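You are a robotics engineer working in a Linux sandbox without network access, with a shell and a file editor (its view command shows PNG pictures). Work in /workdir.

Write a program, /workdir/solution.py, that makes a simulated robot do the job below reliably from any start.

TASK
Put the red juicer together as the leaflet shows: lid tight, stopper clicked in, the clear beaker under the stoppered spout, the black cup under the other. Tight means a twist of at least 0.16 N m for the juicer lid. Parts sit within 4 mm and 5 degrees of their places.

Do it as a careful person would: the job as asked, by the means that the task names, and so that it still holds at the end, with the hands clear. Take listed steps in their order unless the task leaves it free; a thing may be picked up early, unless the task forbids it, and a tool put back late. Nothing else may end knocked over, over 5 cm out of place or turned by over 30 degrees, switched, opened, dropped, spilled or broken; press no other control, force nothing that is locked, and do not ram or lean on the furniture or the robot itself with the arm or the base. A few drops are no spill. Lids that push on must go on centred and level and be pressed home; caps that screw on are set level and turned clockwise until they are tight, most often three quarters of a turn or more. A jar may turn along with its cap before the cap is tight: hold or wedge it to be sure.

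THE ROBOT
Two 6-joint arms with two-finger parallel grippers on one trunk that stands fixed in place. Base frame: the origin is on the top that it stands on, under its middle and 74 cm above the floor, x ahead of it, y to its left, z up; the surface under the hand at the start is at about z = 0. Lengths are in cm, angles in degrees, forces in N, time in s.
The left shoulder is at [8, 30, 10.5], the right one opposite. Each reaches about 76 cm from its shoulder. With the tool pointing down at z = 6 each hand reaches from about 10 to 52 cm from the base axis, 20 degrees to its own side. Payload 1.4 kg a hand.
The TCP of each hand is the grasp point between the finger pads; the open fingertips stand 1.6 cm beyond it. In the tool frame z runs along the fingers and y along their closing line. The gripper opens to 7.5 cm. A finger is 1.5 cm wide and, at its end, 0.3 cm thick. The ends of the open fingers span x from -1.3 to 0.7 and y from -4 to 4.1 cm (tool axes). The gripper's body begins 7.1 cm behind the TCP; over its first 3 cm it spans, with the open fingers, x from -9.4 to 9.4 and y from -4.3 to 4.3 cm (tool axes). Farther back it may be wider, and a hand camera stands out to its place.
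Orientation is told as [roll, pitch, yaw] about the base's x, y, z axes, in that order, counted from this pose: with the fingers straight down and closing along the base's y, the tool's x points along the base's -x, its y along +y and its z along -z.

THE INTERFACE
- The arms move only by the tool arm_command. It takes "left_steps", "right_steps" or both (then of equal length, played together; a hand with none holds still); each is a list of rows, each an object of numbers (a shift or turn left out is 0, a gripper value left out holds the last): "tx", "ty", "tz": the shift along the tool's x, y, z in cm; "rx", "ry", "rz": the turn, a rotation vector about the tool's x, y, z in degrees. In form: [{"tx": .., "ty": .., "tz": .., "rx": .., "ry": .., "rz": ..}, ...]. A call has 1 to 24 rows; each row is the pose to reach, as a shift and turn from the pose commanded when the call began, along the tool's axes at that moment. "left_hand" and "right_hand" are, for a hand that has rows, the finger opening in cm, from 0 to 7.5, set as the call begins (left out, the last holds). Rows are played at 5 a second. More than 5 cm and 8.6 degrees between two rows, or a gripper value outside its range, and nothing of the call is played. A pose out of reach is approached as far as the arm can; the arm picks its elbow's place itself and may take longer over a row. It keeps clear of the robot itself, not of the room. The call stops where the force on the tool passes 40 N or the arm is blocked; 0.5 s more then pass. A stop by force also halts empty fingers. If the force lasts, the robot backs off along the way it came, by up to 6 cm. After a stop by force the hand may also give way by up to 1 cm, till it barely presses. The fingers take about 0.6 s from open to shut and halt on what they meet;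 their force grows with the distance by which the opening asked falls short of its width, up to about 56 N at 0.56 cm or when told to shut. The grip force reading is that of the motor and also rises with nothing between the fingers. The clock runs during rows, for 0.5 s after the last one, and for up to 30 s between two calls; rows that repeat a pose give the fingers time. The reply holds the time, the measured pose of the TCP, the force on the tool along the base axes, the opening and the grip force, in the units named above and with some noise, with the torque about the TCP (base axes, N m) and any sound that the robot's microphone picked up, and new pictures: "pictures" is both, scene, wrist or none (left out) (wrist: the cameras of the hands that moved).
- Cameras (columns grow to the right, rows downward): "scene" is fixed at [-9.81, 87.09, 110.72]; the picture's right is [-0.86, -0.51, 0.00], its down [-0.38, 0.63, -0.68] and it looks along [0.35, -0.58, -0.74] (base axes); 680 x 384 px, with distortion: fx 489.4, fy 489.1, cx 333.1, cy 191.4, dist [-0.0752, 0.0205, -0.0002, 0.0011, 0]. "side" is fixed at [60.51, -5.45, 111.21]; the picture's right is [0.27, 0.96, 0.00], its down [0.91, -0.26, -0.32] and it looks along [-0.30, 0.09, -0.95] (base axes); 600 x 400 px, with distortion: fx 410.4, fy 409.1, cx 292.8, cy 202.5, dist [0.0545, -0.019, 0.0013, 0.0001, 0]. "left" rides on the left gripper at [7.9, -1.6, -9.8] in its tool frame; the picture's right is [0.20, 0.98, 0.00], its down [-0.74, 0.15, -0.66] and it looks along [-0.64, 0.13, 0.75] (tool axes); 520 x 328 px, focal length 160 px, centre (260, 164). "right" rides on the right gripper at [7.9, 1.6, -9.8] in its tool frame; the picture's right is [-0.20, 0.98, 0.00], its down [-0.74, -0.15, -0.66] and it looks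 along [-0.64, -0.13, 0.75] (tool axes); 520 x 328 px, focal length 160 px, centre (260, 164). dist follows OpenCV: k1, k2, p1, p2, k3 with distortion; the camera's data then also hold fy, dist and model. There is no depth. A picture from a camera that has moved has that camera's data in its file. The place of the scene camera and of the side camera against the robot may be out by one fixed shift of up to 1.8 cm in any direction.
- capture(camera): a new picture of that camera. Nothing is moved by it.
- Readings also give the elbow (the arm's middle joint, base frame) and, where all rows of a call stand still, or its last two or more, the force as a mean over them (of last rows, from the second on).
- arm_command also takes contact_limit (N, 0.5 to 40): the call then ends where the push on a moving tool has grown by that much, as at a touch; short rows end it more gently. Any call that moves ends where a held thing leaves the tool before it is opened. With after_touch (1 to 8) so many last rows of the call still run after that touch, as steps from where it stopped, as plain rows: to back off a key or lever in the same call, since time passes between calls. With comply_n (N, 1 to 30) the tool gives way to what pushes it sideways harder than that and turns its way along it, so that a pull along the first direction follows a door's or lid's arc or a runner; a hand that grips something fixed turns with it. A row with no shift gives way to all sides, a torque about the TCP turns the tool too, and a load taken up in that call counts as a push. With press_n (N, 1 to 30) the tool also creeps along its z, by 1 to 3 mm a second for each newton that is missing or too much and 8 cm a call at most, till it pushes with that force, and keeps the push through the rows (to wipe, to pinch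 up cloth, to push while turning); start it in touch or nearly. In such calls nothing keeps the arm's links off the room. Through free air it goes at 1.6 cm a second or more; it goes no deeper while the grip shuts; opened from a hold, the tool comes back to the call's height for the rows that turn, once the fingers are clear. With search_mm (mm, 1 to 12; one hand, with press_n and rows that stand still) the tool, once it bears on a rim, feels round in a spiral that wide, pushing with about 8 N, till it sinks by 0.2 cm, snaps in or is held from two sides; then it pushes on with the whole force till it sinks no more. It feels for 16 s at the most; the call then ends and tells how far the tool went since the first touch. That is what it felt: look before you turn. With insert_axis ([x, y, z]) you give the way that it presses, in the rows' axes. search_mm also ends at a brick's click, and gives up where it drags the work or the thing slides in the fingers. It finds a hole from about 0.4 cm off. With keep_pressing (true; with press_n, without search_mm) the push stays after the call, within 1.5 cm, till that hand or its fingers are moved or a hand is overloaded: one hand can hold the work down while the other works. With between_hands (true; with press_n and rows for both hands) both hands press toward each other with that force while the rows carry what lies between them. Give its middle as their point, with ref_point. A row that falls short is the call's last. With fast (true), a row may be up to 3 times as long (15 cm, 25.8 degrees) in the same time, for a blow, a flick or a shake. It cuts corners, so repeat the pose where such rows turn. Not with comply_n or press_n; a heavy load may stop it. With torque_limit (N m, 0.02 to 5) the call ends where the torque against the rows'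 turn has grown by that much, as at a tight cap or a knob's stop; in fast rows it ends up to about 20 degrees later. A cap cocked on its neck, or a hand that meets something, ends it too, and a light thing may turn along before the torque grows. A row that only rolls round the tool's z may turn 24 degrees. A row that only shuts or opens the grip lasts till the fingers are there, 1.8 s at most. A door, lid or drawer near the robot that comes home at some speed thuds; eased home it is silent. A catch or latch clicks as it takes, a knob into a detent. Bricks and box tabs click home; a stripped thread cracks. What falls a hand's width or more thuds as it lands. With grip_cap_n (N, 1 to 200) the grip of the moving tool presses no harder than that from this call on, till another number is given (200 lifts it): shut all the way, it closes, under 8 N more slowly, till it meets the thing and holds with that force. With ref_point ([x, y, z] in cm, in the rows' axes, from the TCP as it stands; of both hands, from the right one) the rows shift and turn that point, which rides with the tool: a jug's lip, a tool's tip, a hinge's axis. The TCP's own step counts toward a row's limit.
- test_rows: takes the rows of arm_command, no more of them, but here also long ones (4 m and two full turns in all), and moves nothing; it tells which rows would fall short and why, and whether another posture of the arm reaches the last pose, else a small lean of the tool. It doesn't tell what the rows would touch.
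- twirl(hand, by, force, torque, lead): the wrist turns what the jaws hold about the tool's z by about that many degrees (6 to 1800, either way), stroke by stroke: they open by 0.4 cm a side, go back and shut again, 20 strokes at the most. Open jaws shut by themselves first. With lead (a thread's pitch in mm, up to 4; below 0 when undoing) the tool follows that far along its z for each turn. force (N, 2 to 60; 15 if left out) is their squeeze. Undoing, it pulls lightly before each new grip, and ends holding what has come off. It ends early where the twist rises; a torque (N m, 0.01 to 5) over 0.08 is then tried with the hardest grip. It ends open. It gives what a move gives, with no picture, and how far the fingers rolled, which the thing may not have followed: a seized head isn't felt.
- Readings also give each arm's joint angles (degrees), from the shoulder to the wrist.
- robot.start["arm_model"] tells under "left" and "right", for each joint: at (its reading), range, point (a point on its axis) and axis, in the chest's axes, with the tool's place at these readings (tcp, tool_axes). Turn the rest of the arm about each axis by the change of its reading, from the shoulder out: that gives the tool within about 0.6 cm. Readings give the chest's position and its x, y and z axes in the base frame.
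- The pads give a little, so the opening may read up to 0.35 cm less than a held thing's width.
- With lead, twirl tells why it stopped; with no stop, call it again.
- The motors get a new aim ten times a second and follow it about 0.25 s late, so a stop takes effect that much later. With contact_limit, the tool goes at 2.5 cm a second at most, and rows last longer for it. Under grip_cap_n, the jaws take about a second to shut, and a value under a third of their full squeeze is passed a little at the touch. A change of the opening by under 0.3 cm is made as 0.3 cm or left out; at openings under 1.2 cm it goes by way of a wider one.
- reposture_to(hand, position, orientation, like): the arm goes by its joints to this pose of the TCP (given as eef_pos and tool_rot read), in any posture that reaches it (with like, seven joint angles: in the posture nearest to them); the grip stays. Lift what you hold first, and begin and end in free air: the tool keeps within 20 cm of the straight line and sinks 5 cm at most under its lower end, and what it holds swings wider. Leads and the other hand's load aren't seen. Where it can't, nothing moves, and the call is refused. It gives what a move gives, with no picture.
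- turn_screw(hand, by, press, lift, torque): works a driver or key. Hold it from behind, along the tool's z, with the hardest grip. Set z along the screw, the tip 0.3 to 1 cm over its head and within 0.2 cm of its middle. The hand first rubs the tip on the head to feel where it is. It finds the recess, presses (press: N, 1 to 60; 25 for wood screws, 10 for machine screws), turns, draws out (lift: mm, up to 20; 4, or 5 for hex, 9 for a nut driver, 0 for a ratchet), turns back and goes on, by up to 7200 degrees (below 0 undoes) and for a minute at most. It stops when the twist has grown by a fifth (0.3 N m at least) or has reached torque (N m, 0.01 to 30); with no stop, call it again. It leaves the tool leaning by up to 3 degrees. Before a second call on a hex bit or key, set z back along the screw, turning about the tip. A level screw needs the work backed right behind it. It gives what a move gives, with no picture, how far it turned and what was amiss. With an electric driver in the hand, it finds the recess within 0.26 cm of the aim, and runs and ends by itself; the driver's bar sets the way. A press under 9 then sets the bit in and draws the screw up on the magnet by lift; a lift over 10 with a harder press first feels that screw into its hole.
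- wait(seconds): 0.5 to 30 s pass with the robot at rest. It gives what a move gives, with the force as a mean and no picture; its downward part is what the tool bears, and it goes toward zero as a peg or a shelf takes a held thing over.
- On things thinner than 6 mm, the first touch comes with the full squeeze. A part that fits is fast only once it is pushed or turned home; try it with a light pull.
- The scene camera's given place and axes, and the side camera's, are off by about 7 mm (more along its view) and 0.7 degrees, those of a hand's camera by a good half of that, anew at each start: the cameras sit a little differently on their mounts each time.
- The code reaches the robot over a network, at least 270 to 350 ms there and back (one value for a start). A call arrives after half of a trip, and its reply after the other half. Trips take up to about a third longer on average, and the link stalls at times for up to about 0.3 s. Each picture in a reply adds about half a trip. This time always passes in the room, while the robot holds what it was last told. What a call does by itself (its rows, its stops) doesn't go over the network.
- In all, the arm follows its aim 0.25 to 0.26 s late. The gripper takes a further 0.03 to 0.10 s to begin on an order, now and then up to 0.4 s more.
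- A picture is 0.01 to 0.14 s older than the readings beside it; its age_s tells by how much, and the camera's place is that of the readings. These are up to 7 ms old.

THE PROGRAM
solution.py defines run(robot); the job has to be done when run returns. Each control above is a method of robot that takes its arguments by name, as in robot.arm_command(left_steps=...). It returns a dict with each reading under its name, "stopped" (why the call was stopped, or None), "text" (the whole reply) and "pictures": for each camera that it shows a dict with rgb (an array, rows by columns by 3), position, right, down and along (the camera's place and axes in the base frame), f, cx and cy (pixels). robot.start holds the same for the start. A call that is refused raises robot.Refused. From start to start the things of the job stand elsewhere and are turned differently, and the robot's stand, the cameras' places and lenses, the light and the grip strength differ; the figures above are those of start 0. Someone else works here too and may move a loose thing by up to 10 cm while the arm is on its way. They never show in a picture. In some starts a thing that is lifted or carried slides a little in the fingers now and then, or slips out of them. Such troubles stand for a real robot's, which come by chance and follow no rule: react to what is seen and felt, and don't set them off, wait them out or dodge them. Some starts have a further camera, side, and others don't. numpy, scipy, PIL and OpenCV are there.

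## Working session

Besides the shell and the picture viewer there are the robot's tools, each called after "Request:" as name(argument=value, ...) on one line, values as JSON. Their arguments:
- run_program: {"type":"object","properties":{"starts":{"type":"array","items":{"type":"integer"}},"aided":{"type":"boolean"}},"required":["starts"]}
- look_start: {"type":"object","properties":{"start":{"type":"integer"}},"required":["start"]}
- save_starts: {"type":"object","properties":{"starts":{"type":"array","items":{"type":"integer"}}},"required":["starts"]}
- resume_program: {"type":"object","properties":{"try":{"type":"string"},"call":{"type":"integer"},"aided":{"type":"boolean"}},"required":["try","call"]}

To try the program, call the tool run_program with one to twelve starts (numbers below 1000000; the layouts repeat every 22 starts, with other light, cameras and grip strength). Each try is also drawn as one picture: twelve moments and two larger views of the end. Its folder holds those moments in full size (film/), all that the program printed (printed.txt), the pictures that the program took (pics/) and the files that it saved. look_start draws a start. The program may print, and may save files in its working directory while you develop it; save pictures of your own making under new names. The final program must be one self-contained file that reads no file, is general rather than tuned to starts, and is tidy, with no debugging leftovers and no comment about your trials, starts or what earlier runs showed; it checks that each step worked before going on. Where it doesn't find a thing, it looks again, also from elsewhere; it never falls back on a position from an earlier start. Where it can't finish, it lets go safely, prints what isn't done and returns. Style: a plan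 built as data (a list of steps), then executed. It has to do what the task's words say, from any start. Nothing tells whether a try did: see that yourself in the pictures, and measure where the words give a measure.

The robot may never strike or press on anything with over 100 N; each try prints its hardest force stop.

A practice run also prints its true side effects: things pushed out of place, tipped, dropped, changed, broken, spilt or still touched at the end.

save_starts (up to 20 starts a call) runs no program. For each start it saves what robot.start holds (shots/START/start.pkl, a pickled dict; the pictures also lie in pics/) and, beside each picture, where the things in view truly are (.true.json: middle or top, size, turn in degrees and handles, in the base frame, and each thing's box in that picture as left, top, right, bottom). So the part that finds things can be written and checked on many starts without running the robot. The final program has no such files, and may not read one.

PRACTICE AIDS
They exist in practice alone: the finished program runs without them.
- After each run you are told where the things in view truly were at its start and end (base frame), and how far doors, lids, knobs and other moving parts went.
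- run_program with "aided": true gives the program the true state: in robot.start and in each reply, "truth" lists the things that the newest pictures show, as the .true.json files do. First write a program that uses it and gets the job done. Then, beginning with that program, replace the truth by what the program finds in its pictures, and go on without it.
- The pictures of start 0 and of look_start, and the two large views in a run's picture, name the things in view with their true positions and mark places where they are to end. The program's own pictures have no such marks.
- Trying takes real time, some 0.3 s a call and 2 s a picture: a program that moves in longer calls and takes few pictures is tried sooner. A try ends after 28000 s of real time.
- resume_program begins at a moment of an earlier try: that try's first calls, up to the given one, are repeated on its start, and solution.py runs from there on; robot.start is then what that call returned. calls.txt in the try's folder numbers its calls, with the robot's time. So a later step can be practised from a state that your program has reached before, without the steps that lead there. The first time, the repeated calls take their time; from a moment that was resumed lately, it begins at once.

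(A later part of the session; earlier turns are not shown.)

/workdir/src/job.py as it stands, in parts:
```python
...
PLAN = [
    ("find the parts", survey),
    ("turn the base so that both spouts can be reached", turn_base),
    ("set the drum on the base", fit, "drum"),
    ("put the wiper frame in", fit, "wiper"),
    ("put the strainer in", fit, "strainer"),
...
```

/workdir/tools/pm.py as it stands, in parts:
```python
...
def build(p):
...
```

```bash
cd /workdir; cat src/handling.py
```

```text
from contextlib import suppress
from functools import partial
from itertools import chain as in_turn, cycle
from cell import *
# --- cut ---

# ----------------------------------------------------------------------------------------
# Taking parts and setting them into their seats.
# ----------------------------------------------------------------------------------------

HOVER = 3.0 * UP
HOME = 0.45                         # a part that bears no higher than this has reached its seat
SHOULDER = 0.3                      # how far under their grip the fingertips meet the auger's shoulder
SNUG, ASTRAY = spreads(0.12, (1, 1, 2.5)), spreads((0.6, 0.6, 1.0), (5, 5, 10))
# Ways from a grip into free air, as points so far back along the fingers and so far up, and their costs.
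WAYS_OUT = {((0, 3), (0, 3.1)): 3, ((0, 3), (5, 6)): 0, ((0, 3), (0, 8)): 1, ((0, 3), (5, 3)): 1.5,
            ((4, 0), (8, 0)): 2, ((3, 0), (4, 0)): 4}


@dataclass
class Seat:
    """Where a part belongs: on which part (None: the table), its pose there, and the way out of it."""
    on: str
    local: np.ndarray
    way: tuple
    drop: float = 0.0       # how far it may fall, where the fingers cannot follow it down
    sweep: int = 0          # through how many degrees it may have to be turned to find its key

    @property
    def support(self):
        """The part that bears it; None where it stands on the table."""
        return self.on if self.local[2, 3] else None

    def pose(self, scene):
        return scene[self.on] @ self.local if self.on else self.local

    def way_out(self, scene):
        return self.pose(scene)[:3, :3] @ self.way


SEATS = {
    "drum": Seat("base", standing(z=12.5), (0, 0, 6.5)),
    "wiper": Seat("drum", standing(z=0.6), (0, 0, 8.0), drop=2.0),
    "strainer": Seat("drum", standing(z=0.6), (0, 0, 8.0), drop=1.0),
    "auger": Seat("drum", standing(z=0.6), (0, 0, 8.0), sweep=70),
    "lid": Seat("drum", standing(z=6.5), (0, 0, 2.9)),
    "hopper": Seat("lid", standing(z=5.5), (0, 0, 3.3)),
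    "pusher": Seat("lid", standing(z=2.5), (0, 0, 9.0)),
    "stopper": Seat("drum", standing(SOCKET[0], z=2.45), (0, 0, 2.4)),
    "beaker": Seat("base", standing(-10.8), (-3, 0, 0.8)),
    "cup": Seat("base", standing(10.8), (3, 0, 0.8)),
}


def skin_at(name, frames):
    """Small spheres over a part's surface."""
    return carried(frames, np.insert(PARTS[name].skin, 3, 0.2, axis=1))


def seat_offset(cell, name):
    return inverse(SEATS[name].pose(cell.scene())) @ cell.pose_of(name)


def is_over_seat(cell, name):
    return np.hypot(*seat_offset(cell, name)[:2, 3]) < 2.5


def is_seated(cell, name):
    offset, period = seat_offset(cell, name), PARTS[name].period
    return (np.hypot(*offset[:2, 3]) < 0.3 and abs(offset[2, 3]) < HOME and tilt_of(offset) < 4
            and (not period or abs(wrapped(yaw_of(offset), period)) < 4.5))


# -- choosing grips -----------------------------------------------------------------------

def picking_strains(cell, name, frame):
    return {hand: cell.space(hand, cell.scene(name), parked=True).strains(name, frame, HOVER, PARTS[name].grip.opening, 0.3)
            for hand in cell.hands}


def placing_strains(cell, name, scene):
    seat, strains = SEATS[name], {}
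    for hand in cell.hands:
        plain = cell.space(hand, scene, parked=True).strains(
            name, shifted(seat.pose(scene), seat.drop * UP), seat.way_out(scene) - seat.drop * UP, PARTS[name].grip.width + 1, 0.2)
        strains[hand] = np.max([turned(plain, turn) for turn in range(0, seat.sweep + 1, 10)], axis=0)
    return strains


def free_spots(cell, name, avoid=np.empty((0, 3)), count=6):
    """Yield well spread places on the table for a part, each with the yaws at which it has room there."""
    scene, part = cell.scene(name), PARTS[name]
    spots = np.array([(x, y, 0.0) for x in range(20, 50, 2) for y in range(-56, 67, 2)])
    taken = cKDTree(np.vstack([apply(frame, PARTS[other].skin) for other, frame in scene.items()]
                              + [hand.tool.chain.column[:, :3] for hand in cell.hands] + [cell.clutter.data, avoid])[:, :2])
    room = taken.query(spots[:, :2])[0] - np.percentile(np.hypot(*part.skin[:, :2].T), 70)
    detour = sum(np.linalg.norm(spots - cell.pose_of(end)[:3, 3], axis=1) for end in (name, "base"))
    merit, yaws = np.where(room > 2, np.minimum(room, 7) - detour / 15, -np.inf), HEADINGS[:part.period // 10 or 1]
    for _ in range(count):
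        if np.isfinite(merit.max()):
            spot = spots[merit.argmax()]
            yield spot, yaws[taken.query(apply(standing(*spot, yaws), part.skin)[..., :2])[0].min(1) > 1.5]
            merit[np.linalg.norm(spots - spot, axis=1) < 9] = -np.inf


def table_stops(cell, name, avoid=np.empty((0, 3))):
    """Yield seats on the table for a part, each with the strains of its grips there."""
    for spot, yaws in free_spots(cell, name, avoid):
        there = picking_strains(cell, name, pose(spot))
        for yaw in yaws:
            yield Seat(None, standing(*spot, yaw), HOVER), {hand: turned(strains, yaw) for hand, strains in there.items()}


def cheapest(options, complaint):
    """Of tuples that begin with a cost, the rest of the cheapest."""
    cost, *choice = min(options, key=lambda option: option[0], default=(np.inf,))
    if np.isinf(cost):
        raise Failure(complaint)
    return choice


def choose_transfer(cell, name):
    """A hand, a grip and a seat: the part's own or, where no one grip will do, a stop on the table."""
    pickings = picking_strains(cell, name, cell.pose_of(name))
    placings = placing_strains(cell, name, cell.scene(name))
    options = [(*best_grip(name, pickings, placings), SEATS[name])]
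    if options[0][0] > best_grip(name, pickings)[0] + best_grip(name, placings)[0] + 5:
        for stop, strains in table_stops(cell, name):
            cost, hand, grip = best_grip(name, pickings, strains)
            options.append((cost + best_grip(name, strains, placings)[0] + 2, hand, grip, stop))
    return cheapest(options, f"no grip takes the {name} to its place")


# -- coming and going ---------------------------------------------------------------------

def way_out(cell, hand, tool, opening):
    """Two poses that lead from a grip into free air, as moves in the tool's own axes."""
    ways = np.array([[shifted(tool @ pose(-back * UP), rise * UP)
                      for back, rise in (np.divide(near, 2), near, np.add(near, far) / 2, far)] for near, far in WAYS_OUT])
    space = cell.space(hand)
    strains = space.strain(ways[:, :2], opening, -0.1) + space.strain(ways[:, 2:], opening, 0.3)
    return inverse(tool) @ ways[np.argmin(strains + list(WAYS_OUT.values())), 1::2]


def back_off(cell, hand, opening):
    hand.set_fingers(opening)
    hand.glide(*hand.pose @ way_out(cell, hand, hand.pose, opening), pace=2 * GENTLE)


def reach(cell, hand, name, grip, opening):
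    """Bring the open hand to a pose on a part, making sure by sight that the part is still there."""
    cell.park(cell.other(hand))
    thing, bottom = cell.things[name], cell.bottom_of(name)
    witnesses = set(cell.things) - set(cell.scene(bottom))
    near, far = grip @ way_out(cell, hand, thing.pose @ grip, opening)
    cell.travel(hand, thing.pose @ far, opening)
    cell.things[bottom].loosen(spreads(0.2, 1))
    seen = witnesses & cell.look(hand, bottom)
    if seen:
        hand.glide(thing.pose @ near, pace=2 * GENTLE)
        if not witnesses & cell.look(hand):
            hand.glide(thing.pose @ far, pace=2 * GENTLE)
            seen = witnesses & cell.look(hand, bottom)
    if not seen:
        expected = thing.pose
        cell.locate(bottom)
        if (np.abs(twist_between(expected, thing.pose)) > spreads(1, 10)).any():
            raise Failure(f"the {bottom} has been moved")
        cell.park(cell.other(hand))
        cell.travel(hand, thing.pose @ far, opening)
    hand.glide(thing.pose @ near, thing.pose @ grip, pace=1.5 * GENTLE)
    if not hand.settle(thing.pose @ grip):
        raise Failure(f"the {hand.side} hand does not get to the {name}")


def squeeze(hand, grip, name):
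    hand.set_fingers(0, grip.force)
    if abs(hand.opening - grip.width) > 0.8:
        raise Failure(f"the fingers did not close on the {name}")


def lift(cell, hand):
    """Raise the held part out of its seat, or off the table as far as there is room above it."""
    name, scene = hand.load, cell.scene(hand.load)
    if is_over_seat(cell, name):
        rise = max(SEATS[name].way[2] - seat_offset(cell, name)[2, 3], 0) * UP
    else:
        room = cell.space(hand, scene).gaps_to_things(skin_at(name, shifted(cell.pose_of(name), HOVER))).min()
        rise = HOVER if room > 0 else HOVER / 3
    target = shifted(hand.pose, rise)
    for _ in range(3):
        if hand.pose[2, 3] < target[2, 3] - 0.25 - 0.4 * (rise[2] == HOVER[2]):
            hand.glide(target, pace=1.5 * GENTLE)


def pick(cell, hand, name, grip):
    thing = cell.things[name]
    reach(cell, hand, name, grip, PARTS[name].grip.opening)
    squeeze(hand, PARTS[name].grip, name)
    thing.ride_on(hand.tool)
    thing.loosen(spreads(0.15, 2.5))
    hand.load = name
    lift(cell, hand)
    cell.look(hand, name)


def inspect(cell, hand, name, guesses):
    """Find out where a part has come to rest; each guess is a support, a pose and its doubt."""
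    cell.put(name, *guesses[0])
    for pictures in in_turn([[cell.hand_picture(hand)]], cell.views(apply(guesses[0][1], PARTS[name].middle))):
        for picture in pictures:
            cell.study(picture)
        for guess in guesses:
            cell.put(name, *guess)
            if any([cell.confirms(picture, name) for picture in pictures]):
                return
    cell.put(name, None, guesses[0][1], ASTRAY)
    cell.locate(name)


class Placing:
    """The way of a held part into a seat."""

    def __init__(self, cell, hand, seat):
        self.cell, self.hand, self.seat, self.name = cell, hand, seat, hand.load
        self.thing, self.space = cell.things[self.name], cell.space(hand, cell.scene(self.name), parked=True)
        self.grip, offset = PARTS[self.name].grip, inverse(self.goal(0)) @ self.thing.pose
        self.near = np.hypot(*offset[:2, 3]) < 2.5
        self.way, yaws = seat.way[2] * UP if self.near else seat.way_out(cell.scene()), fitting_turns(self.name)
        tools = shifted((self.goal(yaws) @ inverse(self.thing.local))[:, None], np.linspace(seat.drop * UP, self.way, 3))
        strains = self.space.strain(tools, hand.opening + 1, -0.2)
        strains = (np.max([turned(strains, turn) for turn in range(0, seat.sweep + 1, 10)], axis=0)
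                   + self.near * np.abs(wrapped(yaws - yaw_of(offset))) / 5)
        self.strain, self.yaw = strains.min(), yaws[strains.argmin()]
        self.key_yaws = cycle(self.yaw + np.r_[5:seat.sweep + 1:5, seat.sweep - 2:0:-5])

    def goal(self, yaw):
        return self.cell.pose_of(self.seat.on) @ self.seat.local @ standing(yaw=yaw)

    def tool(self, shift):
        """The tool's pose with the part shifted from its seat."""
        return shifted(self.goal(self.yaw) @ inverse(self.thing.local), shift)

    def height(self):
        return self.thing.pose[2, 3] - self.goal(0)[2, 3]

    def carry_out(self):
        if np.isinf(self.strain):
            raise Failure(f"the {self.name} cannot be set down as it is held")
        self.arrive()
        self.insert()
        if self.seat.on and not self.seat.support:
            self.aim_again(0.3)         # the push on the table has shoved it aside
        self.release()

    def arrive(self):
        """Hover over the seat, and follow it if it has been moved."""
        cell, hand = self.cell, self.hand
        if not hand.is_at(self.tool(self.way), spreads(2.5, 12)):
            cell.park(cell.other(hand))
            cell.travel(hand, self.tool(self.way))
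            self.thing.loosen(spreads(0.15, 1.5))
            if self.seat.on:
                cell.things["base"].loosen(spreads(0.1, 0.5))
                if not cell.look(hand, self.name) - {self.name, *cell.scene("base")}:
                    cell.review()
                if not hand.is_at(self.tool(self.way), spreads(3, 15)):
                    raise Failure(f"the {self.name} is no longer over its seat")
        hand.glide(self.tool(self.way), self.tool(self.way[2] * UP))
        hand.settle(self.tool(self.way[2] * UP), self.thing.local[:3, 3])

    def floor(self):
        """How far down the part is to be guided."""
        if not self.seat.drop:
            return -1.2
        heights = np.arange(0, self.way[2], 0.2)
        joints = self.space.chain.solve(self.tool(heights[:, None] * UP))
        return heights[self.space.clearances(joints, self.hand.opening + 0.6).min(1) < 0.1].max(initial=-0.2) + 0.2

    def lower(self, floor):
        """Let the part down till it bears on something or gets to the floor."""
        while self.height() > floor + 0.2:
            before = self.height()
            step = min(np.clip(before, 0.6, 1.0), before - floor)
            self.hand.lean(self.tool((before - step) * UP), rows=3)
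            if before - self.height() < 0.25 * step:
                break

    def insert(self):
        floor = self.floor()
        self.lower(floor)
        for attempt in range(7):
            if self.height() < max(floor, 0) + HOME:
                break
            if self.seat.sweep and self.height() < 2:
                with suppress(Failure):
                    self.find_key()
                self.let_sink()
                continue
            if attempt % 2:
                self.aim_again(0.6)
            else:
                self.hand.relax()
                self.hand.feel_round(5 + attempt / 2)
            self.lower(floor)
        if self.height() > max(floor, 0) + HOME:
            raise Failure(f"the {self.name} does not go down")
        if self.height() < -0.9:
            self.hand.load = None
            raise Failure(f"the {self.name} was not felt to bear on anything")

    def aim_again(self, rise):
        """Lift the part just clear of what it bears on, and centre it by sight."""
        above = (self.height() + rise) * UP
        self.hand.relax()
        self.hand.glide(self.tool(above))
        self.thing.loosen(spreads(0.15, 1.5))
        before = self.height()
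        self.cell.look(self.hand, self.name)
        self.hand.settle(self.tool(above + (self.height() - before) * UP), self.thing.local[:3, 3])

    def find_key(self):
        """Turn a keyed part under a light push till it sinks."""
        resting = self.height()
        for self.yaw in islice(self.key_yaws, 14):
            if self.height() < max(resting - 0.3, 0.85):
                break
            self.hand.lean(self.tool((resting - 0.7) * UP), rows=3)
        self.yaw = yaw_of(inverse(self.goal(0)) @ self.thing.pose)

    def let_sink(self):
        """Loosen the grip for the part to slide down, feel for its shoulder, and take it again if it is still up."""
        hand = self.hand
        hand.relax()
        hand.set_fingers(self.grip.width + 0.9)
        self.take_as_pinched(self.grip.height - SHOULDER)
        self.lower(-1.2)
        if self.height() > HOME:
            hand.relax()
            hand.glide(self.tool((self.height() + SHOULDER + 0.1) * UP))
            self.take_as_pinched(self.grip.height)
            hand.load = None
            squeeze(hand, self.grip, self.name)
            hand.load = self.name
            self.lower(-1.2)

    def take_as_pinched(self, height):
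        """Take the part to stand upright between the fingers, which are level with a height on it."""
        foot = apply(self.hand.pose, self.grip.point) - height * UP
        self.thing.reset(self.hand.tool, inverse(self.hand.pose) @ standing(*foot, yaw_of(self.goal(self.yaw))), SNUG)

    def release(self):
        cell, hand, name, support = self.cell, self.hand, self.name, self.seat.support
        hand.relax()
        held, goal = self.thing.pose, self.goal(self.yaw)
        cell.put(name, support, *((goal, SNUG) if support else (held, 2.5 * SNUG)))
        hand.load = None
        back_off(cell, hand, self.grip.width + 1 if support else self.grip.opening)
        if self.seat.drop:
            inspect(cell, hand, name, [(support, goal, SNUG), (support, held, ASTRAY)])
        else:
            cell.look(hand)


def transfer(cell, name, hand, grip, seat):
    pick(cell, hand, name, grip)
    Placing(cell, hand, seat).carry_out()


def put_aside(cell, name, avoid):
    pickings = picking_strains(cell, name, cell.pose_of(name))
    options = [(*best_grip(name, pickings, strains), stop) for stop, strains in table_stops(cell, name, avoid)]
    transfer(cell, name, *cheapest(options, f"there is no room to put the {name} aside"))


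def in_the_way(cell, points, margin=1.2):
    """The loose parts, other than the base, that come near some points."""
    return [name for name in cell.loose() if name != "base"
            and PARTS[name].tree.query(apply(inverse(cell.pose_of(name)), points), distance_upper_bound=margin)[0].min() < margin]


def with_room(cell, choose, places):
    """What choose() returns, once the loose parts near some places that make it fail are put aside."""
    def works_without(names):
        with suppress(Failure):
            return choose(cell.less(names))

    if choice := works_without([]):
        return choice
    distances = {name: cdist(places[:, :2], cell.pose_of(name)[None, :2, 3]).min() for name in cell.loose()}
    near = sorted((name for name, distance in distances.items() if 1 < distance < 28 and name != "base"), key=distances.get)
    if near and works_without(near):
        blockers = near
        for name in reversed(near):
            if works_without(fewer := [other for other in blockers if other != name]):
                blockers = fewer
        for name in blockers:
            put_aside(cell, name, np.vstack([keep_free(cell), *(place + disc(14) for place in places)]))
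    return choose(cell)


def disc(radius):
    return np.vstack([circle(ring_radius, 0, 2) for ring_radius in np.arange(radius, 0, -3.0)])


def keep_free(cell):
    """Points that cover the ground around the base."""
    return apply(cell.pose_of("base"), disc(19))


def let_go(cell):
    """After a failure: set down what is held, free the hands, and look for what has been lost."""
    for hand in cell.hands:
        hand.mishaps.append(hand.pose)
        lost = [name for name, thing in cell.things.items() if thing.parent is hand.tool and name != hand.load]
        spheres = hand.tool.true_chain().hand_spheres(hand.pose, hand.opening)
        if hand.load:
            hand.relax()
            lift(cell, hand)
            placings = [Placing(cell, hand, Seat(None, standing(*spot, yaw), HOVER))
                        for spot, yaws in free_spots(cell, hand.load) for yaw in yaws]
            options = [(placing.strain, placing) for placing in placings]
            cheapest(options, f"there is no room to set the {hand.load} down")[0].carry_out()
        elif lost or cell.space(hand).gaps_to_things(spheres).min() < 1:
            last_seen = [cell.pose_of(name) for name in lost]
            for name, frame in zip(lost, last_seen):
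                cell.put(name, None, frame, ASTRAY)
            back_off(cell, hand, min(hand.opening + 1.5, WIDE_OPEN))
            for name, frame in zip(lost, last_seen):
                support, seat = SEATS[name].support, SEATS[name].pose(cell.scene())
                if support and np.hypot(*(frame - seat)[:2, 3]) < 4:
                    inspect(cell, hand, name, [(support, seat, SNUG), (support, shifted(seat, UP), ASTRAY)])
                else:
                    cell.locate(name)
```

```bash
cd /workdir; cat src/job.py; cat tools/harness.py
```

```text
from dataclasses import replace
from handling import *
# --- cut ---

# ----------------------------------------------------------------------------------------
# The steps of the job.
# ----------------------------------------------------------------------------------------

SURVEY = np.array([(-70, -12, 95, 72, 52, 100), (42, -9, 83, 73, 92, 99),
                   (78, -32, 109, 74, 132, -100), (-4, -18, 94, 75, 136, -93)], float)
PLAINEST_FIRST = ("hopper", "lid", "base", "pusher", "auger", "wiper", "strainer", "drum", "cup", "beaker", "stopper")
POST = Grip(0, 16.2, 2.5, 5.0, 1.3)
POST_GRIPS = np.concatenate([standing(y=8.19) @ POST.poses(np.arange(0, 360, 90), tilt) for tilt in range(30, 81, 10)])
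COLLAR = replace(PARTS["lid"].grip, force=28)
TIGHT = 0.5                         # N m on the wrist, of which the joints' friction makes up to 0.2
THREAD = 250                        # degrees through which the lid runs freely, at the least
# With one finger on the stopper and the other under the spout, in the drum's frame.
PINCHES = np.concatenate([standing(SOCKET[0], 0, 2.55, HEADINGS) @ pose(axes=euler("y", dip - 90) @ TOOL_DOWN @ euler("z", roll))
                          @ pose((-0.1, 0, dip / 60 - 0.6)) for roll in (-90, 90) for dip in (0, 11, 22)])
PINCHED = (4.3, 5.5)                # how wide spout and stopper are between the fingers


def survey(cell):
    """Find all parts and the clutter, and learn how the cameras and the arms are off."""
    pictures = [] if cell.things else cell.fixed_pictures(cell.robot.start)
    for hand in cell.hands:
        hand.swing([hand.joints, np.maximum(hand.joints - (0, 30, 0, 0, 0, 0), hand.tool.chain.limits[:, 0] + 8),
                    mirrored(PARKED, hand.side)])
    pictures += cell.fixed_pictures()
    for hand in cell.hands:
        for posture in SURVEY:
            hand.swing([hand.joints, mirrored(posture, hand.side)], opening=WIDE_OPEN)
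            pictures.append(cell.hand_picture(hand, lasting=True))
        hand.swing([hand.joints, mirrored(PARKED, hand.side)])
    elsewhere = (fresh for y in (35, 0, 60, -35) for x in (18, 42) for fresh in cell.views(np.array([x, y, 8.0]), 1))
    for fresh in in_turn([[], []], elsewhere):
        pictures += fresh[:2]
        for picture in fresh:
            cell.study(picture, np.inf)
        missing = [name for name in PLAINEST_FIRST if name not in cell.things and not cell.find(name, pictures)]
        if cell.things:
            cell.clutter = cKDTree(clutter_points(pictures, cell.scene()))
        if not missing:
            return
    raise Failure(f"not found: {', '.join(missing)}")


# -- turning things about their axes ------------------------------------------------------

def best_stroke(cell, name, grips, opening, angle):
    """A hand and a grip with which a part can be turned toward an angle, and by how much."""
    turns, options = np.linspace(0, angle, int(abs(angle) / 10) + 2), []
    tools = cell.pose_of(name) @ standing(yaw=turns) @ grips[:, None]
    for hand in cell.hands:
        first = cell.space(hand, parked=True).strain(shifted(tools[:, :1], np.outer((0, 1), HOVER)), opening, 0.15)
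        space, worst = cell.space(hand, cell.scene(name), parked=True), first
        for step, turn in enumerate(turns[1:], 1):
            live = np.isfinite(worst)
            if live.any():
                worst[live] = np.maximum(worst[live], space.strain(shifted(tools[live, step, None], np.outer((0, 1), HOVER)), opening, 0.5))
                options.append((worst.min() + abs(angle - turn) / 10, hand, grips[worst.argmin()], turn))
    return cheapest(options, f"no grip turns the {name}")


def arc(frame, grip, start, end):
    """Tool poses that turn a frame about its axis from one angle to another."""
    return frame @ standing(yaw=np.linspace(start, end, int(abs(end - start) / 5) + 2)[1:]) @ grip


def assembled(base):
    """The poses of all parts in the finished juicer."""
    scene = {"base": base}
    for name, seat in SEATS.items():
        scene[name] = seat.pose(scene)
    return scene


def corridor(name, scene):
    """Points that a part passes through on the way into its seat."""
    ends = shifted(SEATS[name].pose(scene), np.outer((0, 1), SEATS[name].way_out(scene)))
    return apply(ends, PARTS[name].skin).reshape(-1, 3)


def pinches(cell, scene):
    """For each hand, the strain and the pose of its best pinch on the stopper."""
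    tools = scene["drum"] @ PINCHES[:, None] @ pose(np.outer((0, -2, -4), UP))
    strains = {hand: cell.space(hand, scene, parked=True).strain(tools, WIDE_OPEN) + 12 * PINCHES[:, 2, 2] ** 2
               for hand in cell.hands}
    return [(strain.min(), hand, PINCHES[strain.argmin()]) for hand, strain in strains.items()]


def finishing_strain(cell, base, bound):
    """How hard the work at the spouts would be with the base in this pose; infinite above the bound."""
    whole, names = assembled(base), ["base", *SEATS]
    total = min(option[0] for option in pinches(cell, {name: whole[name] for name in names[:-2]}))
    for name in ("stopper", "beaker", "cup", "drum"):
        total += 20 * (cell.clutter.query(corridor(name, whole), distance_upper_bound=1.5)[0].min() < 1.5)
        if total > bound:
            return np.inf
        total += best_grip(name, placing_strains(cell, name, {k: whole[k] for k in names[:names.index(name)]}))[0]
    return total


def swept_by_base(base, turn):
    return apply(base @ standing(yaw=np.linspace(0, turn, int(abs(turn) / 10) + 2)), PARTS["base"].skin).reshape(-1, 3)


def can_turn(cell, start, end):
    """Whether a hand could turn the base on by its post, once the loose parts are out of the way."""
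    before = cell.pose_of("base") @ standing(yaw=start)
    tools = before @ standing(yaw=np.array([0, end - start])) @ POST_GRIPS[:, None]
    return (cell.clutter.query(swept_by_base(before, end - start), distance_upper_bound=1)[0].min() > 1
            and any(np.isfinite(cell.space(hand, {}, parked=True).strain(tools, POST.opening, 0.8)
                                + cell.space(hand, {"base": before}, parked=True).strain(tools[:, :1], POST.opening)).any()
                    for hand in cell.hands))


def best_turn(cell):
    """By how much the base should be turned, if at all, for the arms to work at both spouts."""
    base, steps = cell.pose_of("base"), [-15, 15]
    options = [(finishing_strain(cell, base, np.inf), 0)]
    for count in range(1, 13):
        steps = [step for step in steps if 8 + 1.5 * count + 11 < min(options)[0]
                 and can_turn(cell, step * (count - 1), step * count)]
        for turn in np.multiply(steps, count):
            price = 8 + 1.5 * count + 5 * len(in_the_way(cell, swept_by_base(base, turn)))
            options.append((price + finishing_strain(cell, base @ standing(yaw=turn), min(options)[0] - price), turn))
    return cheapest(options, "the spouts are out of reach however the base is turned")[0]


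def post_stroke(cell, angle):
    return best_stroke(cell, "base", POST_GRIPS, POST.opening, angle)


def turn_base(cell):
    goal = yaw_of(cell.pose_of("base")) + (turn := best_turn(cell))
    for _ in range(8):
        if abs(turn) < 6:
            return
        swept = swept_by_base(cell.pose_of("base"), turn)
        for name in in_the_way(cell, swept):
            put_aside(cell, name, swept)
        hand, grip, stroke = with_room(cell, partial(post_stroke, angle=turn), cell.pose_of("base")[None, :3, 3])
        reach(cell, hand, "base", grip, POST.opening)
        squeeze(hand, POST, "base's post")
        try:
            hand.follow(arc(cell.pose_of("base"), grip, 0, stroke))
            hand.relax()
        finally:
            cell.put("base", None, hand.pose @ inverse(grip), spreads(0.7, 5))
        back_off(cell, hand, POST.opening)
        inspect(cell, hand, "base", [(None, cell.pose_of("base"), spreads(0.7, 5))])
        turn += wrapped(goal - yaw_of(cell.pose_of("base")) - turn)
    raise Failure("the base does not turn")


# -- putting the juicer together ----------------------------------------------------------

def fit(cell, name):
    """Take a part to its seat."""
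    for _ in range(4):
        if is_seated(cell, name):
            return
        cell.review()
        for other in in_the_way(cell, corridor(name, cell.scene(name))):
            if other != name:
                put_aside(cell, other, keep_free(cell))
        ends = np.array([cell.pose_of(name), SEATS[name].pose(cell.scene())])[:, :3, 3]
        transfer(cell, name, *with_room(cell, partial(choose_transfer, name=name), ends))
    if not is_seated(cell, name):
        raise Failure(f"the {name} does not sit right")


def wind_up(hand):
    """Turn on clockwise in small steps; returns the greatest twist that is met."""
    start, centre, twists = hand.aim, pose(hand.tool.reading[:3, 3]), [0]
    while max(twists) < TIGHT and len(twists) < 8:
        hand.command([centre @ standing(yaw=-3 * len(twists)) @ inverse(centre) @ start] * 2, hand.aim)
        twists.append(hand.twist)
    return max(twists)


def tighten_lid(cell):
    """Screw the lid down in strokes, and wind it up against its seat; it has to stand firm twice."""
    cell.put("lid", "drum", SEATS["lid"].pose(cell.scene()), SNUG)
    grips_on_collar = np.concatenate([COLLAR.poses(HEADINGS, tilt) for tilt in range(45, 81, 5)])
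    hand, grip, stroke = best_stroke(cell, "lid", grips_on_collar, WIDE_OPEN, -90)
    reach(cell, hand, "lid", grip, WIDE_OPEN)
    lid, collar, was_firm = standing(*cell.pose_of("lid")[:3, 3], yaw_of(cell.pose_of("lid"))), COLLAR, False
    for _ in range(16):
        squeeze(hand, collar, "lid")
        start, limit = hand.pose, 0.3 if cell.screwed - stroke > THREAD else 0.7
        met = was_firm or hand.follow(arc(lid, grip, 0, stroke + 12), torque_limit=limit) or hand.twist > limit
        twist = wind_up(hand) if met else 0
        angle = np.degrees(twist_between(start, hand.pose)[5])
        cell.screwed -= angle
        hand.set_fingers(WIDE_OPEN)
        firm = twist >= TIGHT - 0.05 and cell.screwed > THREAD - 30
        if firm and was_firm and angle > -10:
            back_off(cell, hand, WIDE_OPEN)
            cell.things["base"].loosen(spreads(0.2, 3))
            cell.put("lid", "drum", shifted(SEATS["lid"].pose(cell.scene()), -0.2 * UP), SNUG)
            cell.look(hand)
            return
        was_firm, collar = firm, replace(collar, force=collar.force + 5 * (not firm and cell.screwed > THREAD + 60))
        hand.follow(arc(lid, grip, angle, 0))
        hand.settle(lid @ grip)
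    raise Failure("the lid does not get tight")


def best_pinch(cell):
    return cheapest(pinches(cell, cell.scene()), "no hand can pinch the stopper")


def click_stopper(cell):
    """Press the stopper home between the fingers, which spares the drum a push that would tip it."""
    fit(cell, "stopper")
    hand, grip = with_room(cell, best_pinch, cell.pose_of("stopper")[None, :3, 3])
    reach(cell, hand, "drum", grip, WIDE_OPEN)
    hand.sounds = ""
    for force in (15, 45, 200):
        if "snap" not in hand.sounds:
            hand.set_fingers(0, force)
    clicked = PINCHED[0] < hand.opening < PINCHED[1]
    back_off(cell, hand, WIDE_OPEN)
    cell.look(hand)
    if not clicked:
        seat = SEATS["stopper"].pose(cell.scene())
        inspect(cell, hand, "stopper", [("drum", seat, SNUG), ("drum", shifted(seat, UP), ASTRAY)])
        raise Failure("the stopper did not click in")


def finish(cell):
    """Take the hands away, and see that everything still sits."""
    for _ in range(2):
        for hand in cell.hands:
            cell.park(hand)
        cell.review()
        astray = [name for name in ("beaker", "cup") if not is_seated(cell, name)]
        if not astray:
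            return
        for name in astray:
            fit(cell, name)
    raise Failure("the beaker and the cup do not stay in their places")


# ----------------------------------------------------------------------------------------
# The plan, in the leaflet's order.
# ----------------------------------------------------------------------------------------

ATTEMPTS = 4
PLAN = [
    ("find the parts", survey),
    ("turn the base so that both spouts can be reached", turn_base),
    ("set the drum on the base", fit, "drum"),
    ("put the wiper frame in", fit, "wiper"),
    ("put the strainer in", fit, "strainer"),
    ("put the auger in", fit, "auger"),
    ("set the lid on", fit, "lid"),
    ("screw the lid tight", tighten_lid),
    ("set the hopper on", fit, "hopper"),
    ("put the pusher in", fit, "pusher"),
    ("click the stopper in", click_stopper),
    ("stand the beaker under the stoppered spout", fit, "beaker"),
    ("stand the cup under the other spout", fit, "cup"),
    ("clear the hands and check", finish),
]


def succeeds(aim, action, *arguments):
    try:
        action(*arguments)
    except Failure as failure:
        print(f"Could not {aim}: {failure}.")
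        return False
    return True


def carry_out(cell, aim, action, *arguments):
    """Try a step until it works; after each failure the hands are freed."""
    for _ in range(ATTEMPTS):
        if succeeds(aim, action, cell, *arguments):
            return True
        any(succeeds("let go", let_go, cell) for _ in range(2))
    return False


def run(robot):
    cell = Cell(robot)
    for done, step in enumerate(PLAN):
        if not carry_out(cell, *step):
            for hand in cell.hands:
                succeeds("clear the hands", cell.park, hand)
            print("Not done:", "; ".join(aim for aim, *_ in PLAN[done:]) + ".")
            return
    print("The juicer is put together.")
"""Dev wrapper: logs to dev.txt, overlays, checkpoints.  go(robot, resume=(run,step), upto=N)"""
import os
for k in('OPENBLAS_NUM_THREADS','OMP_NUM_THREADS'): os.environ[k]='1'
from dev import *
cv2.setNumThreads(1)
import job,handling,cell as cellmod,hands,traceback,functools,resource
from job import *
MODS=[job,handling,cellmod,hands]
class Proxy:
    def __init__(s,robot,n=0): s.r=robot;s.start=robot.start;s.n=n;s.truth={};s.t=0;s.note(robot.start);s.Refused=robot.Refused;s.log=[];s.last={}
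    def note(s,r):
        for t in r.get('truth',[]) or []: s.truth[t['name']]=t
        s.fresh={t['name'] for t in r.get('truth',[]) or []};s.t=r.get('time_s',s.t)
    def __getattr__(s,k):
        if k.startswith('__') or k=='r': raise AttributeError(k)
        def f(**kw):
            r=getattr(s.r,k)(**kw);s.n+=1;s.note(r)
            if 'time_s' in r: s.last=r
            if r.get('stopped'): print('  STOP #%d'%s.n,r['stopped'])
            for x in r:
                if 'heard' in x or 'reach' in x: print('  NOTE #%d'%s.n,x,r[x])
            s.log.append((s.n,k,kw,{a:b for a,b in r.items() if a not in('pictures','text')}));return r
        return f
    def __getstate__(s): return dict(n=s.n,truth=s.truth,start=s.start,log=[],t=s.t,last={},fresh=set())
C=None
def fm(a,n=1): return '('+' '.join('%.*f'%(n,x) for x in np.ravel(a))+')'
def overlay(c,p,tag,ag):
    im=cv2.resize(np.uint8(np.clip(p.image*.8,0,1)**.7*255),None,fx=1.5,fy=1.5,interpolation=cv2.INTER_CUBIC);sc=c.scene();p.refresh()
    for n in ag:
        o=Outline.of_part(p,sc,n,7)
        if len(o.points):
            for q in (o.seen(p,sc[n])[0]+.5)*1.5-.5: cv2.circle(im,np.int32(q*4),3,(0,255,255) if ag[n]>CONFIRMED else (255,0,255),-1,cv2.LINE_AA,2)
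    if p.size[0]==520: im=np.ascontiguousarray(im[::-1,::-1])
    cv2.putText(im,tag,(5,18),0,.55,(255,255,0));cv2.imwrite('ov_%s.jpg'%tag.split()[0],im[...,::-1],[1,88])
INV={v:k for k,v in NAMES.items()}
def rel(c,n,ref):
    """estimated and true pose of n in ref"""
    R=c.robot;T=true_poses(R.truth.values(),99)
    if n not in T or ref not in T or n not in c.things or ref not in c.things: return ''
    a=inverse(T[ref])@T[n];b=inverse(c.pose_of(ref))@c.pose_of(n);P=PARTS[n].period
    mid=apply(b,PARTS[n].middle)[:2]-apply(a,PARTS[n].middle)[:2] if n not in OFF else (b-a)[:2,3]
    return '%s%s true%s%s t%s err%s%s t%.0f'%(n[:3],'' if INV[n] in R.fresh else '?',fm(a[:3,3]),' y%.0f'%wrapped(yaw_of(a),P) if P else '',R.truth[INV[n]]['tilt'],fm([*mid,b[2,3]-a[2,3]]),' y%.0f'%wrapped(yaw_of(b)-yaw_of(a),P) if P else '',tilt_of(b))
def patch(owner,name,before=None,after=None):
    f=getattr(owner,name)
    @functools.wraps(f)
    def g(*a,**k):
        if before: before(*a,**k)
        r=f(*a,**k)
        if after: after(r,*a,**k)
        return r
    setattr(owner,name,g)
    if owner in MODS:
        for m in MODS:
            if getattr(m,name,None) is f: setattr(m,name,g)
def N(): return '#%d'%C.robot.n
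def studied(ag,c,p,within=0):
    c.nl=getattr(c,'nl',0)+1;held=[h.load for h in c.hands if h.load]
    print('  L%d %s'%(c.nl,N()),' '.join('%s%.0f'%(n[:3],100*a) for n,a in ag.items()),*['| '+rel(c,n,'base') for n in held]);overlay(c,p,'%03d %s'%(c.nl,N()),ag)
patch(Cell,'study',after=studied)
def found(r,c,name,pics):
    if not r or C.step: print('  find',N(),name,r,fm(c.pose_of(name)[:2,3]) if r else '')
patch(Cell,'find',after=found)
patch(Cell,'locate',lambda c,n:print('  locate',N(),n))
patch(handling,'transfer',lambda c,n,h,g,s:print(' transfer',N(),n,h.side,'tilt%.0f'%(180-tilt_of(g)),'from',fm(c.pose_of(n)[:3,3],0),'to',s.on or fm(s.local[:2,3],0)))
patch(handling,'put_aside',lambda c,n,a:print(' aside',N(),n))
patch(handling,'inspect',after=lambda r,c,h,n,g:print('  inspected',N(),rel(c,n,'base')))
patch(handling,'squeeze',after=lambda r,h,g,n:print('  squeeze',N(),n,h.opening))
patch(handling,'let_go',lambda c:print(' let_go',N()))
patch(job,'best_turn',after=lambda r,c:print('  best_turn',r,'base',fm(c.pose_of('base')[:2,3],0),'%.0f'%yaw_of(c.pose_of('base')),'cpu%.0f'%time.process_time()))
patch(job,'best_stroke',after=lambda r,*a:print('  stroke',N(),r[0].side,'tilt%.0f'%(180-tilt_of(r[1])),r[2]))
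patch(job,'wind_up',after=lambda r,*a:print('  wind_up',N(),r))
patch(job,'best_pinch',after=lambda r,c:print('  pinch',N(),r[0].side,'dip%.0f'%(tilt_of(r[1])-90),'heading%.0f'%np.degrees(np.arctan2(r[1][1,2],r[1][0,2]))))
patch(Hand,'set_fingers',after=lambda r,h,o,f=0:o==0 and C.step==10 and print('  fingers',N(),f,h.opening))
def force(h): return fm(C.robot.last.get(h.side+'_force',[0]),0)
def lowered(r,p,floor,*a): print('  lower',N(),'h%.2f floor%.1f'%(p.height(),floor),'off',fm((p.thing.pose-p.goal(p.yaw))[:2,3],2),'F',force(p.hand))
patch(Placing,'lower',after=lowered)
for nm in('aim_again','find_key','let_sink'): patch(Placing,nm,after=lambda r,p,*a,nm=nm:print('  ',nm,N(),'h%.2f'%p.height()))
patch(Hand,'feel_round',after=lambda r,h,mm:print('  feel',N(),mm,[(k,v) for k,v in C.robot.last.items() if not k.startswith(('left_','right_','chest','time','text','truth','pict','left j','right j')) and v]))
def pathed(r,sp,*a):
    if r is None: pickle.dump((sp,a),open('nopath%d.pkl'%C.robot.n,'wb'));print('  nopath',N())
patch(Space,'path',after=pathed)
patch(Space,'escape',after=lambda r,*a:print('  escape',N(),len(r)))
patch(Placing,'release',after=lambda r,p:p.seat.on and not p.seat.support and print('  placed',N(),rel(p.cell,p.name,'base')))
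import fcntl,ctypes,gc
LOCK=[]
def lock(c,*a):
    while not c.step and not LOCK:
        for k in range(2):
            f=open('/tmp/survey%d.lock'%k,'w')
            try: fcntl.flock(f,fcntl.LOCK_EX|fcntl.LOCK_NB);LOCK.append(f);return
            except OSError: f.close()
        time.sleep(1)
patch(Cell,'find',lock)
def status(c,args):
    gc.collect();ctypes.CDLL('libc.so.6').malloc_trim(0)
    while LOCK: LOCK.pop().close()
    for n in (args or ['base'])[:1]:
        if n!='base': print('   =',rel(c,n,'base'))
def final(c):
    R=c.robot
    for cam in c.cameras: R.capture(camera=cam)
    T=true_poses(R.truth.values(),99)
    if 'base' not in T: return
    whole=assembled(np.eye(4));out=[]
    for n in SEATS:
        if n not in T: out.append(n+'?');continue
        on=SEATS[n].on if SEATS[n].on in T else 'base';d=inverse(whole[n])@whole[on]@inverse(T[on])@T[n];P=PARTS[n].period;y=wrapped(yaw_of(d),P) if P else 0;t=R.truth[INV[n]]['tilt']
        bad=np.linalg.norm(d[:3,3])>.39 or abs(y)>4 or t>4 or (n=='lid' and d[2,3]>-.1)
        out.append(('!!' if bad else '')+n[:3]+(fm(d[:3,3])+'y%.0f t%d'%(y,t) if bad else '%.2f'%np.linalg.norm(d[:3,3])))
    print('FINAL',' '.join(out))
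def go(robot,resume=None,upto=None,plan=None):
    global C
    t0=time.time();first=0;out=sys.stdout;sys.stdout=open('dev.txt','w',1);plan=(plan or job.PLAN)[:upto]
    if resume:
        c=pickle.load(open(glob.glob('/workdir/runs/%s*/ck%d.pkl'%resume)[0],'rb'));R=c.robot;R.r=robot;R.Refused=robot.Refused;first=resume[1];c.__dict__.setdefault('screwed',0)
    else: R=Proxy(robot);c=Cell(R)
    C=c;res='done'
    stamp=lambda:'call %d sim%.0f real%.0f cpu%.0f'%(R.n,R.t,time.time()-t0,time.process_time())
    try:
        for k,step in list(enumerate(plan))[first:]:
            c.step=k;pickle.dump(c,open('ck%d.pkl'%k,'wb'));print('STEP',k,step[1].__name__,*step[2:],stamp())
            if not job.carry_out(c,*step):
                res='GAVE UP at %d %s'%(k,step[0]);break
            status(c,step[2:])
        else: pickle.dump(c,open('ck%d.pkl'%len(plan),'wb'))
    except Exception: traceback.print_exc(file=sys.stdout);res='CRASH'
    try: final(c)
    except Exception: traceback.print_exc(file=sys.stdout)
    print('END',res,stamp(),'MB%d'%(resource.getrusage(0).ru_maxrss/1024))
    pickle.dump(R.log,open('log.pkl','wb'));sys.stdout=out;print(res)
```

```bash
cd /workdir; cat > tools/build.py <<'EOF'
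"""Concatenate src into one file: build.py [out]"""
import sys,ast,collections
ORDER='geometry parts kinematics planning belief vision finding hands cell handling job'.split()
body=''
for m in ORDER:
    body+='\n\n'+open('/workdir/src/%s.py'%m).read().split('# --- cut ---\n',1)[1].strip('\n')+'\n'
text=open('/workdir/src/header.txt').read().rstrip('\n')+'\n'+body
names=collections.Counter()
for n in ast.parse(text).body:
    if isinstance(n,(ast.FunctionDef,ast.ClassDef)): names[n.name]+=1
    elif isinstance(n,ast.Assign):
        for t in n.targets:
            for x in ast.walk(t):
                if isinstance(x,ast.Name): names[x.id]+=1
used=collections.Counter(x.id if isinstance(x,ast.Name) else x.attr for x in ast.walk(ast.parse(text)) if isinstance(x,(ast.Name,ast.Attribute)) and isinstance(x.ctx,ast.Load))
defs=[n.name for n in ast.walk(ast.parse(text)) if isinstance(n,(ast.FunctionDef,ast.ClassDef))]+list(names)+[(a.asname or a.name) for n in ast.parse(text).body if isinstance(n,(ast.Import,ast.ImportFrom)) for a in n.names]
print('dups',[k for k,v in names.items() if v>1],'unused',sorted({d for d in defs if not used[d] and not d.startswith('__')}),'lines',text.count('\n'),'long',sum(len(l)>120 for l in text.split('\n')))
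open(sys.argv[1] if len(sys.argv)>1 else '/workdir/solution.py','w').write(text)
EOF
cat > src/header.txt <<'EOF'
"""Put the red juicer together, and stand the beaker and the cup under its spouts.

The parts are found in the pictures by their outlines, and followed in one Kalman filter that
also learns how the arms and the cameras are off.  The job itself is the list PLAN at the end.
"""
import copy
from contextlib import suppress
from dataclasses import dataclass, replace
from functools import cache, cached_property, partial
from itertools import chain as in_turn, cycle, islice, product

import cv2
import numpy as np
from scipy import ndimage
from scipy.linalg import block_diag
from scipy.sparse.csgraph import dijkstra
from scipy.spatial import ConvexHull, cKDTree
from scipy.spatial.distance import cdist
from scipy.spatial.transform import Rotation
EOF
cp solution.py tools/stub.py; cat solution.py; tools/py tools/build.py /tmp/sol.py; cd /tmp && python -c "
import time;t=time.time()
import sol;print(time.time()-t)
import os;print({k:v for k,v in os.environ.items() if 'THREAD' in k})"; cat /workdir/tools/feas.py; cat /workdir/tools/sm.sh
```

```text
import sys; sys.path.insert(0,'/workdir/tools')
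from harness import go
def run(robot): go(robot)
dups [] unused ['run'] lines 2303 long 20
2.1587636470794678
{}
from dev import *
from job import *
import handling
class R: pass
def truth_cell(k):
    d,T=load(k);r=R();r.start=d;c=Cell(r)
    for n,F in true_poses(T.values()).items(): c.put(n,None,F,spreads(.05,.5))
    c.clutter=cKDTree(true_clutter(T.values()))
    for h in c.hands: h.tool.errors[:]=0;h.tool.reading=h.tool.chain.forward(mirrored(PARKED,h.side))[0]
    return c
o=''
def fake(c,n,h,g,st):
    global o
    o+=' %s:%s%.0f%s'%(n[:3],h.side[0],180-tilt_of(g),'' if st.on else '>(%.0f,%.0f)'%tuple(st.local[:2,3]));c.put(n,st.support,st.pose(c.scene()),SNUG)
import job
def play(c,first=1):
    global o
    handling.transfer=job.transfer=fake;Cell.review=lambda c:None;t0=time.process_time();o=''
    try:
        if first<=1:
            t=best_turn(c);o+=' turn %d t%.0f'%(t,time.process_time()-t0)
            while abs(t)>5:
                sw=swept_by_base(c.pose_of('base'),t)
                for n in in_the_way(c,sw): put_aside(c,n,sw)
                h,g,s=with_room(c,partial(post_stroke,angle=t),c.pose_of('base')[None,:3,3]);o+=' %s%.0f'%(h.side[0],s);t-=s;c.put('base',None,c.pose_of('base')@standing(yaw=s),SNUG)
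        for n in SEATS:
            fit(c,n)
            if n=='lid' and first<=7:
                h,g,s=best_stroke(c,'lid',np.concatenate([COLLAR.poses(HEADINGS,tilt) for tilt in range(45,81,5)]),7.5,-90);o+=' [%s%.0f/%.0f]'%(h.side[0],180-tilt_of(g),s)
            if n=='stopper': h,g=with_room(c,best_pinch,c.pose_of('stopper')[None,:3,3]);o+=' [%s]'%h.side[0]
    except Failure as e: o+=' FAIL '+str(e)
    return o+' t%.0f'%(time.process_time()-t0)
if __name__=='__main__':
  for a in sys.argv[1:]:
    if ':' in a:
        import harness;run,k=a.split(':');c=pickle.load(open('/workdir/runs/%s/ck%s.pkl'%(run,k),'rb'));harness.C=c
        for h in c.hands: h.__dict__.setdefault('mishaps',[])
        print(a,play(c,int(k)),flush=True)
    else:
        c=truth_cell(int(a))
        print(a,play(c) if len(c.things)==11 else 'missing',flush=True)
#!/bin/bash
# compact view of a run's dev.txt: sm.sh RUNDIR [from-step] [to-step]
awk -v a=${2:-0} -v b=${3:-99} '/^STEP/{s=$2} (s>=a&&s<=b)||/^(END|FINAL)/' /workdir/runs/$1/dev.txt | grep -vE '^  L[0-9]+ #[0-9]+ [^|]*$' | sed -E 's/^(  L[0-9]+ #[0-9]+) [^|]*\|/\1/; s/; the commanded pose is now the measured one//; s/out of reach, approached as far as the arm can/OOR/' | cut -c1-${W:-150}
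```

```bash
cd /workdir; tools/py tools/build.py
```

```text
dups [] unused ['run'] lines 2303 long 20
```

Request:
run_program(starts=[37,39])

```text
start 37: the program ran to its end; ended at 732 s after 375 calls; force stops 0; side effects: none; picture: runs/023_start37/film.png
truly, at the start (base frame, cm): juicer base middle [39.5, -17.8, 9.0], turned -92.0 degrees; juicer drum middle [42.8, 11.6, 3.8], turned -86.0 degrees; wiper frame middle [23.7, 22.9, 2.5], turned 128.0 degrees; juicer strainer middle [18.0, 7.3, 3.2], turned 175.0 degrees; auger middle [20.1, -22.5, 3.7], turned -77.0 degrees; hopper middle [15.6, -56.2, 2.6], turned -34.0 degrees; pusher middle [22.8, -34.2, 4.5], turned -27.0 degrees; juice beaker middle [28.0, -2.0, 5.3], turned -89.0 degrees; pulp cup middle [55.5, -51.9, 5.3], turned -179.0 degrees; juicer lid middle [44.6, -36.6, 3.8], turned -155.0 degrees; spout stopper middle [48.7, -50.5, 1.3], turned 62.0 degrees; carrot shot bottle middle [28.5, -66.0, 4.1], turned -84.0 degrees; ginger shot bottle middle [26.0, -73.5, 4.1], turned -125.0 degrees; beet shot bottle middle [37.0, -66.5, 4.1], turned -121.0 degrees; coconut shot bottle middle [34.0, -74.0, 4.1], turned -117.0 degrees; kale shot bottle middle [26.0, -82.0, 4.1], turned -88.0 degrees
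truly, at the end (base frame, cm): juicer base middle [39.5, -17.8, 9.0], turned -93.0 degrees; juicer drum middle [39.2, -17.4, 16.3], turned -94.0 degrees; wiper frame middle [38.1, -17.6, 15.6], turned 86.0 degrees; juicer strainer middle [38.1, -17.6, 16.3], turned 109.0 degrees; auger middle [38.1, -17.7, 16.8], turned -33.0 degrees; hopper middle [38.1, -17.6, 26.9], turned 114.0 degrees; pusher middle [38.2, -17.6, 25.8], turned 52.0 degrees; juice beaker middle [38.9, -6.9, 5.3], turned -114.0 degrees; pulp cup middle [55.5, -51.9, 5.3], turned -179.0 degrees; juicer lid middle [38.1, -17.6, 22.5], turned -68.0 degrees; spout stopper middle [38.7, -8.4, 16.2], turned 110.0 degrees; carrot shot bottle middle [28.5, -66.0, 4.1], turned -84.0 degrees; beet shot bottle middle [37.0, -66.5, 4.1], turned -121.0 degrees; leaflet middle [61.9, 14.0, 13.3], turned -90.0 degrees; ginger shot bottle middle [26.0, -73.5, 4.1], turned -125.0 degrees; coconut shot bottle middle [34.0, -74.0, 4.1], turned -117.0 degrees
Could not stand the cup under the other spout: the left hand has no free way.
Could not stand the cup under the other spout: the left hand has no free way.
Could not stand the cup under the other spout: the left hand has no free way.
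Could not stand the cup under the other spout: the left hand has no free way.
Could not clear the hands: the left hand has no free way.
Not done: stand the cup under the other spout; clear the hands and check.

start 39: the program ran to its end; ended at 875 s after 444 calls; force stops 0; side effects: none; picture: runs/023_start39/film.png
truly, at the start (base frame, cm): juicer base middle [45.3, 2.7, 9.0], turned 77.0 degrees; juicer drum middle [41.0, 30.4, 3.8], turned -71.0 degrees; wiper frame middle [19.3, 35.8, 2.5], turned 14.0 degrees; juicer strainer middle [14.0, 7.9, 3.2], turned -140.0 degrees; auger middle [26.1, 0.1, 3.7], turned -74.0 degrees; hopper middle [18.0, -20.0, 2.6], turned 100.0 degrees; pusher middle [10.8, -4.3, 4.5], turned -176.0 degrees; juice beaker middle [27.9, 11.7, 5.3], turned -67.0 degrees; pulp cup middle [26.9, -34.2, 5.3], turned 87.0 degrees; juicer lid middle [52.9, -19.0, 3.8], turned 175.0 degrees; spout stopper middle [40.4, -14.5, 1.3], turned 50.0 degrees; beet shot bottle middle [37.0, -46.5, 4.1], turned -121.0 degrees; berry shot bottle middle [45.5, -47.0, 4.1], turned -80.0 degrees; carrot shot bottle middle [28.5, -46.0, 4.1], turned -84.0 degrees; leaflet middle [61.9, 34.0, 13.3], turned -90.0 degrees; melon shot bottle middle [43.0, -54.2, 4.1], turned -113.0 degrees
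truly, at the end (base frame, cm): juicer base middle [45.0, 2.0, 9.0], turned 90.0 degrees; juicer drum middle [45.5, 1.7, 16.3], turned 90.0 degrees; wiper frame middle [46.6, 2.0, 15.6], turned -89.0 degrees; juicer strainer middle [46.7, 2.0, 16.3], turned -149.0 degrees; auger middle [46.5, 2.0, 16.8], turned -91.0 degrees; hopper middle [46.5, 2.0, 26.9], turned 176.0 degrees; pusher middle [46.5, 2.0, 25.8], turned -95.0 degrees; juice beaker middle [46.4, -8.9, 5.3], turned -61.0 degrees; pulp cup middle [46.7, 12.6, 5.3], turned 147.0 degrees; juicer lid middle [46.6, 2.0, 22.5], turned -68.0 degrees; spout stopper middle [46.6, -7.2, 16.2], turned 141.0 degrees; ginger shot bottle middle [26.0, -53.5, 4.1], turned -125.0 degrees; carrot shot bottle middle [28.5, -46.0, 4.1], turned -84.0 degrees; coconut shot bottle middle [34.0, -54.0, 4.1], turned -117.0 degrees; kale shot bottle middle [26.0, -62.0, 4.1], turned -88.0 degrees; beet shot bottle middle [37.0, -46.5, 4.1], turned -121.0 degrees
The juicer is put together.
```

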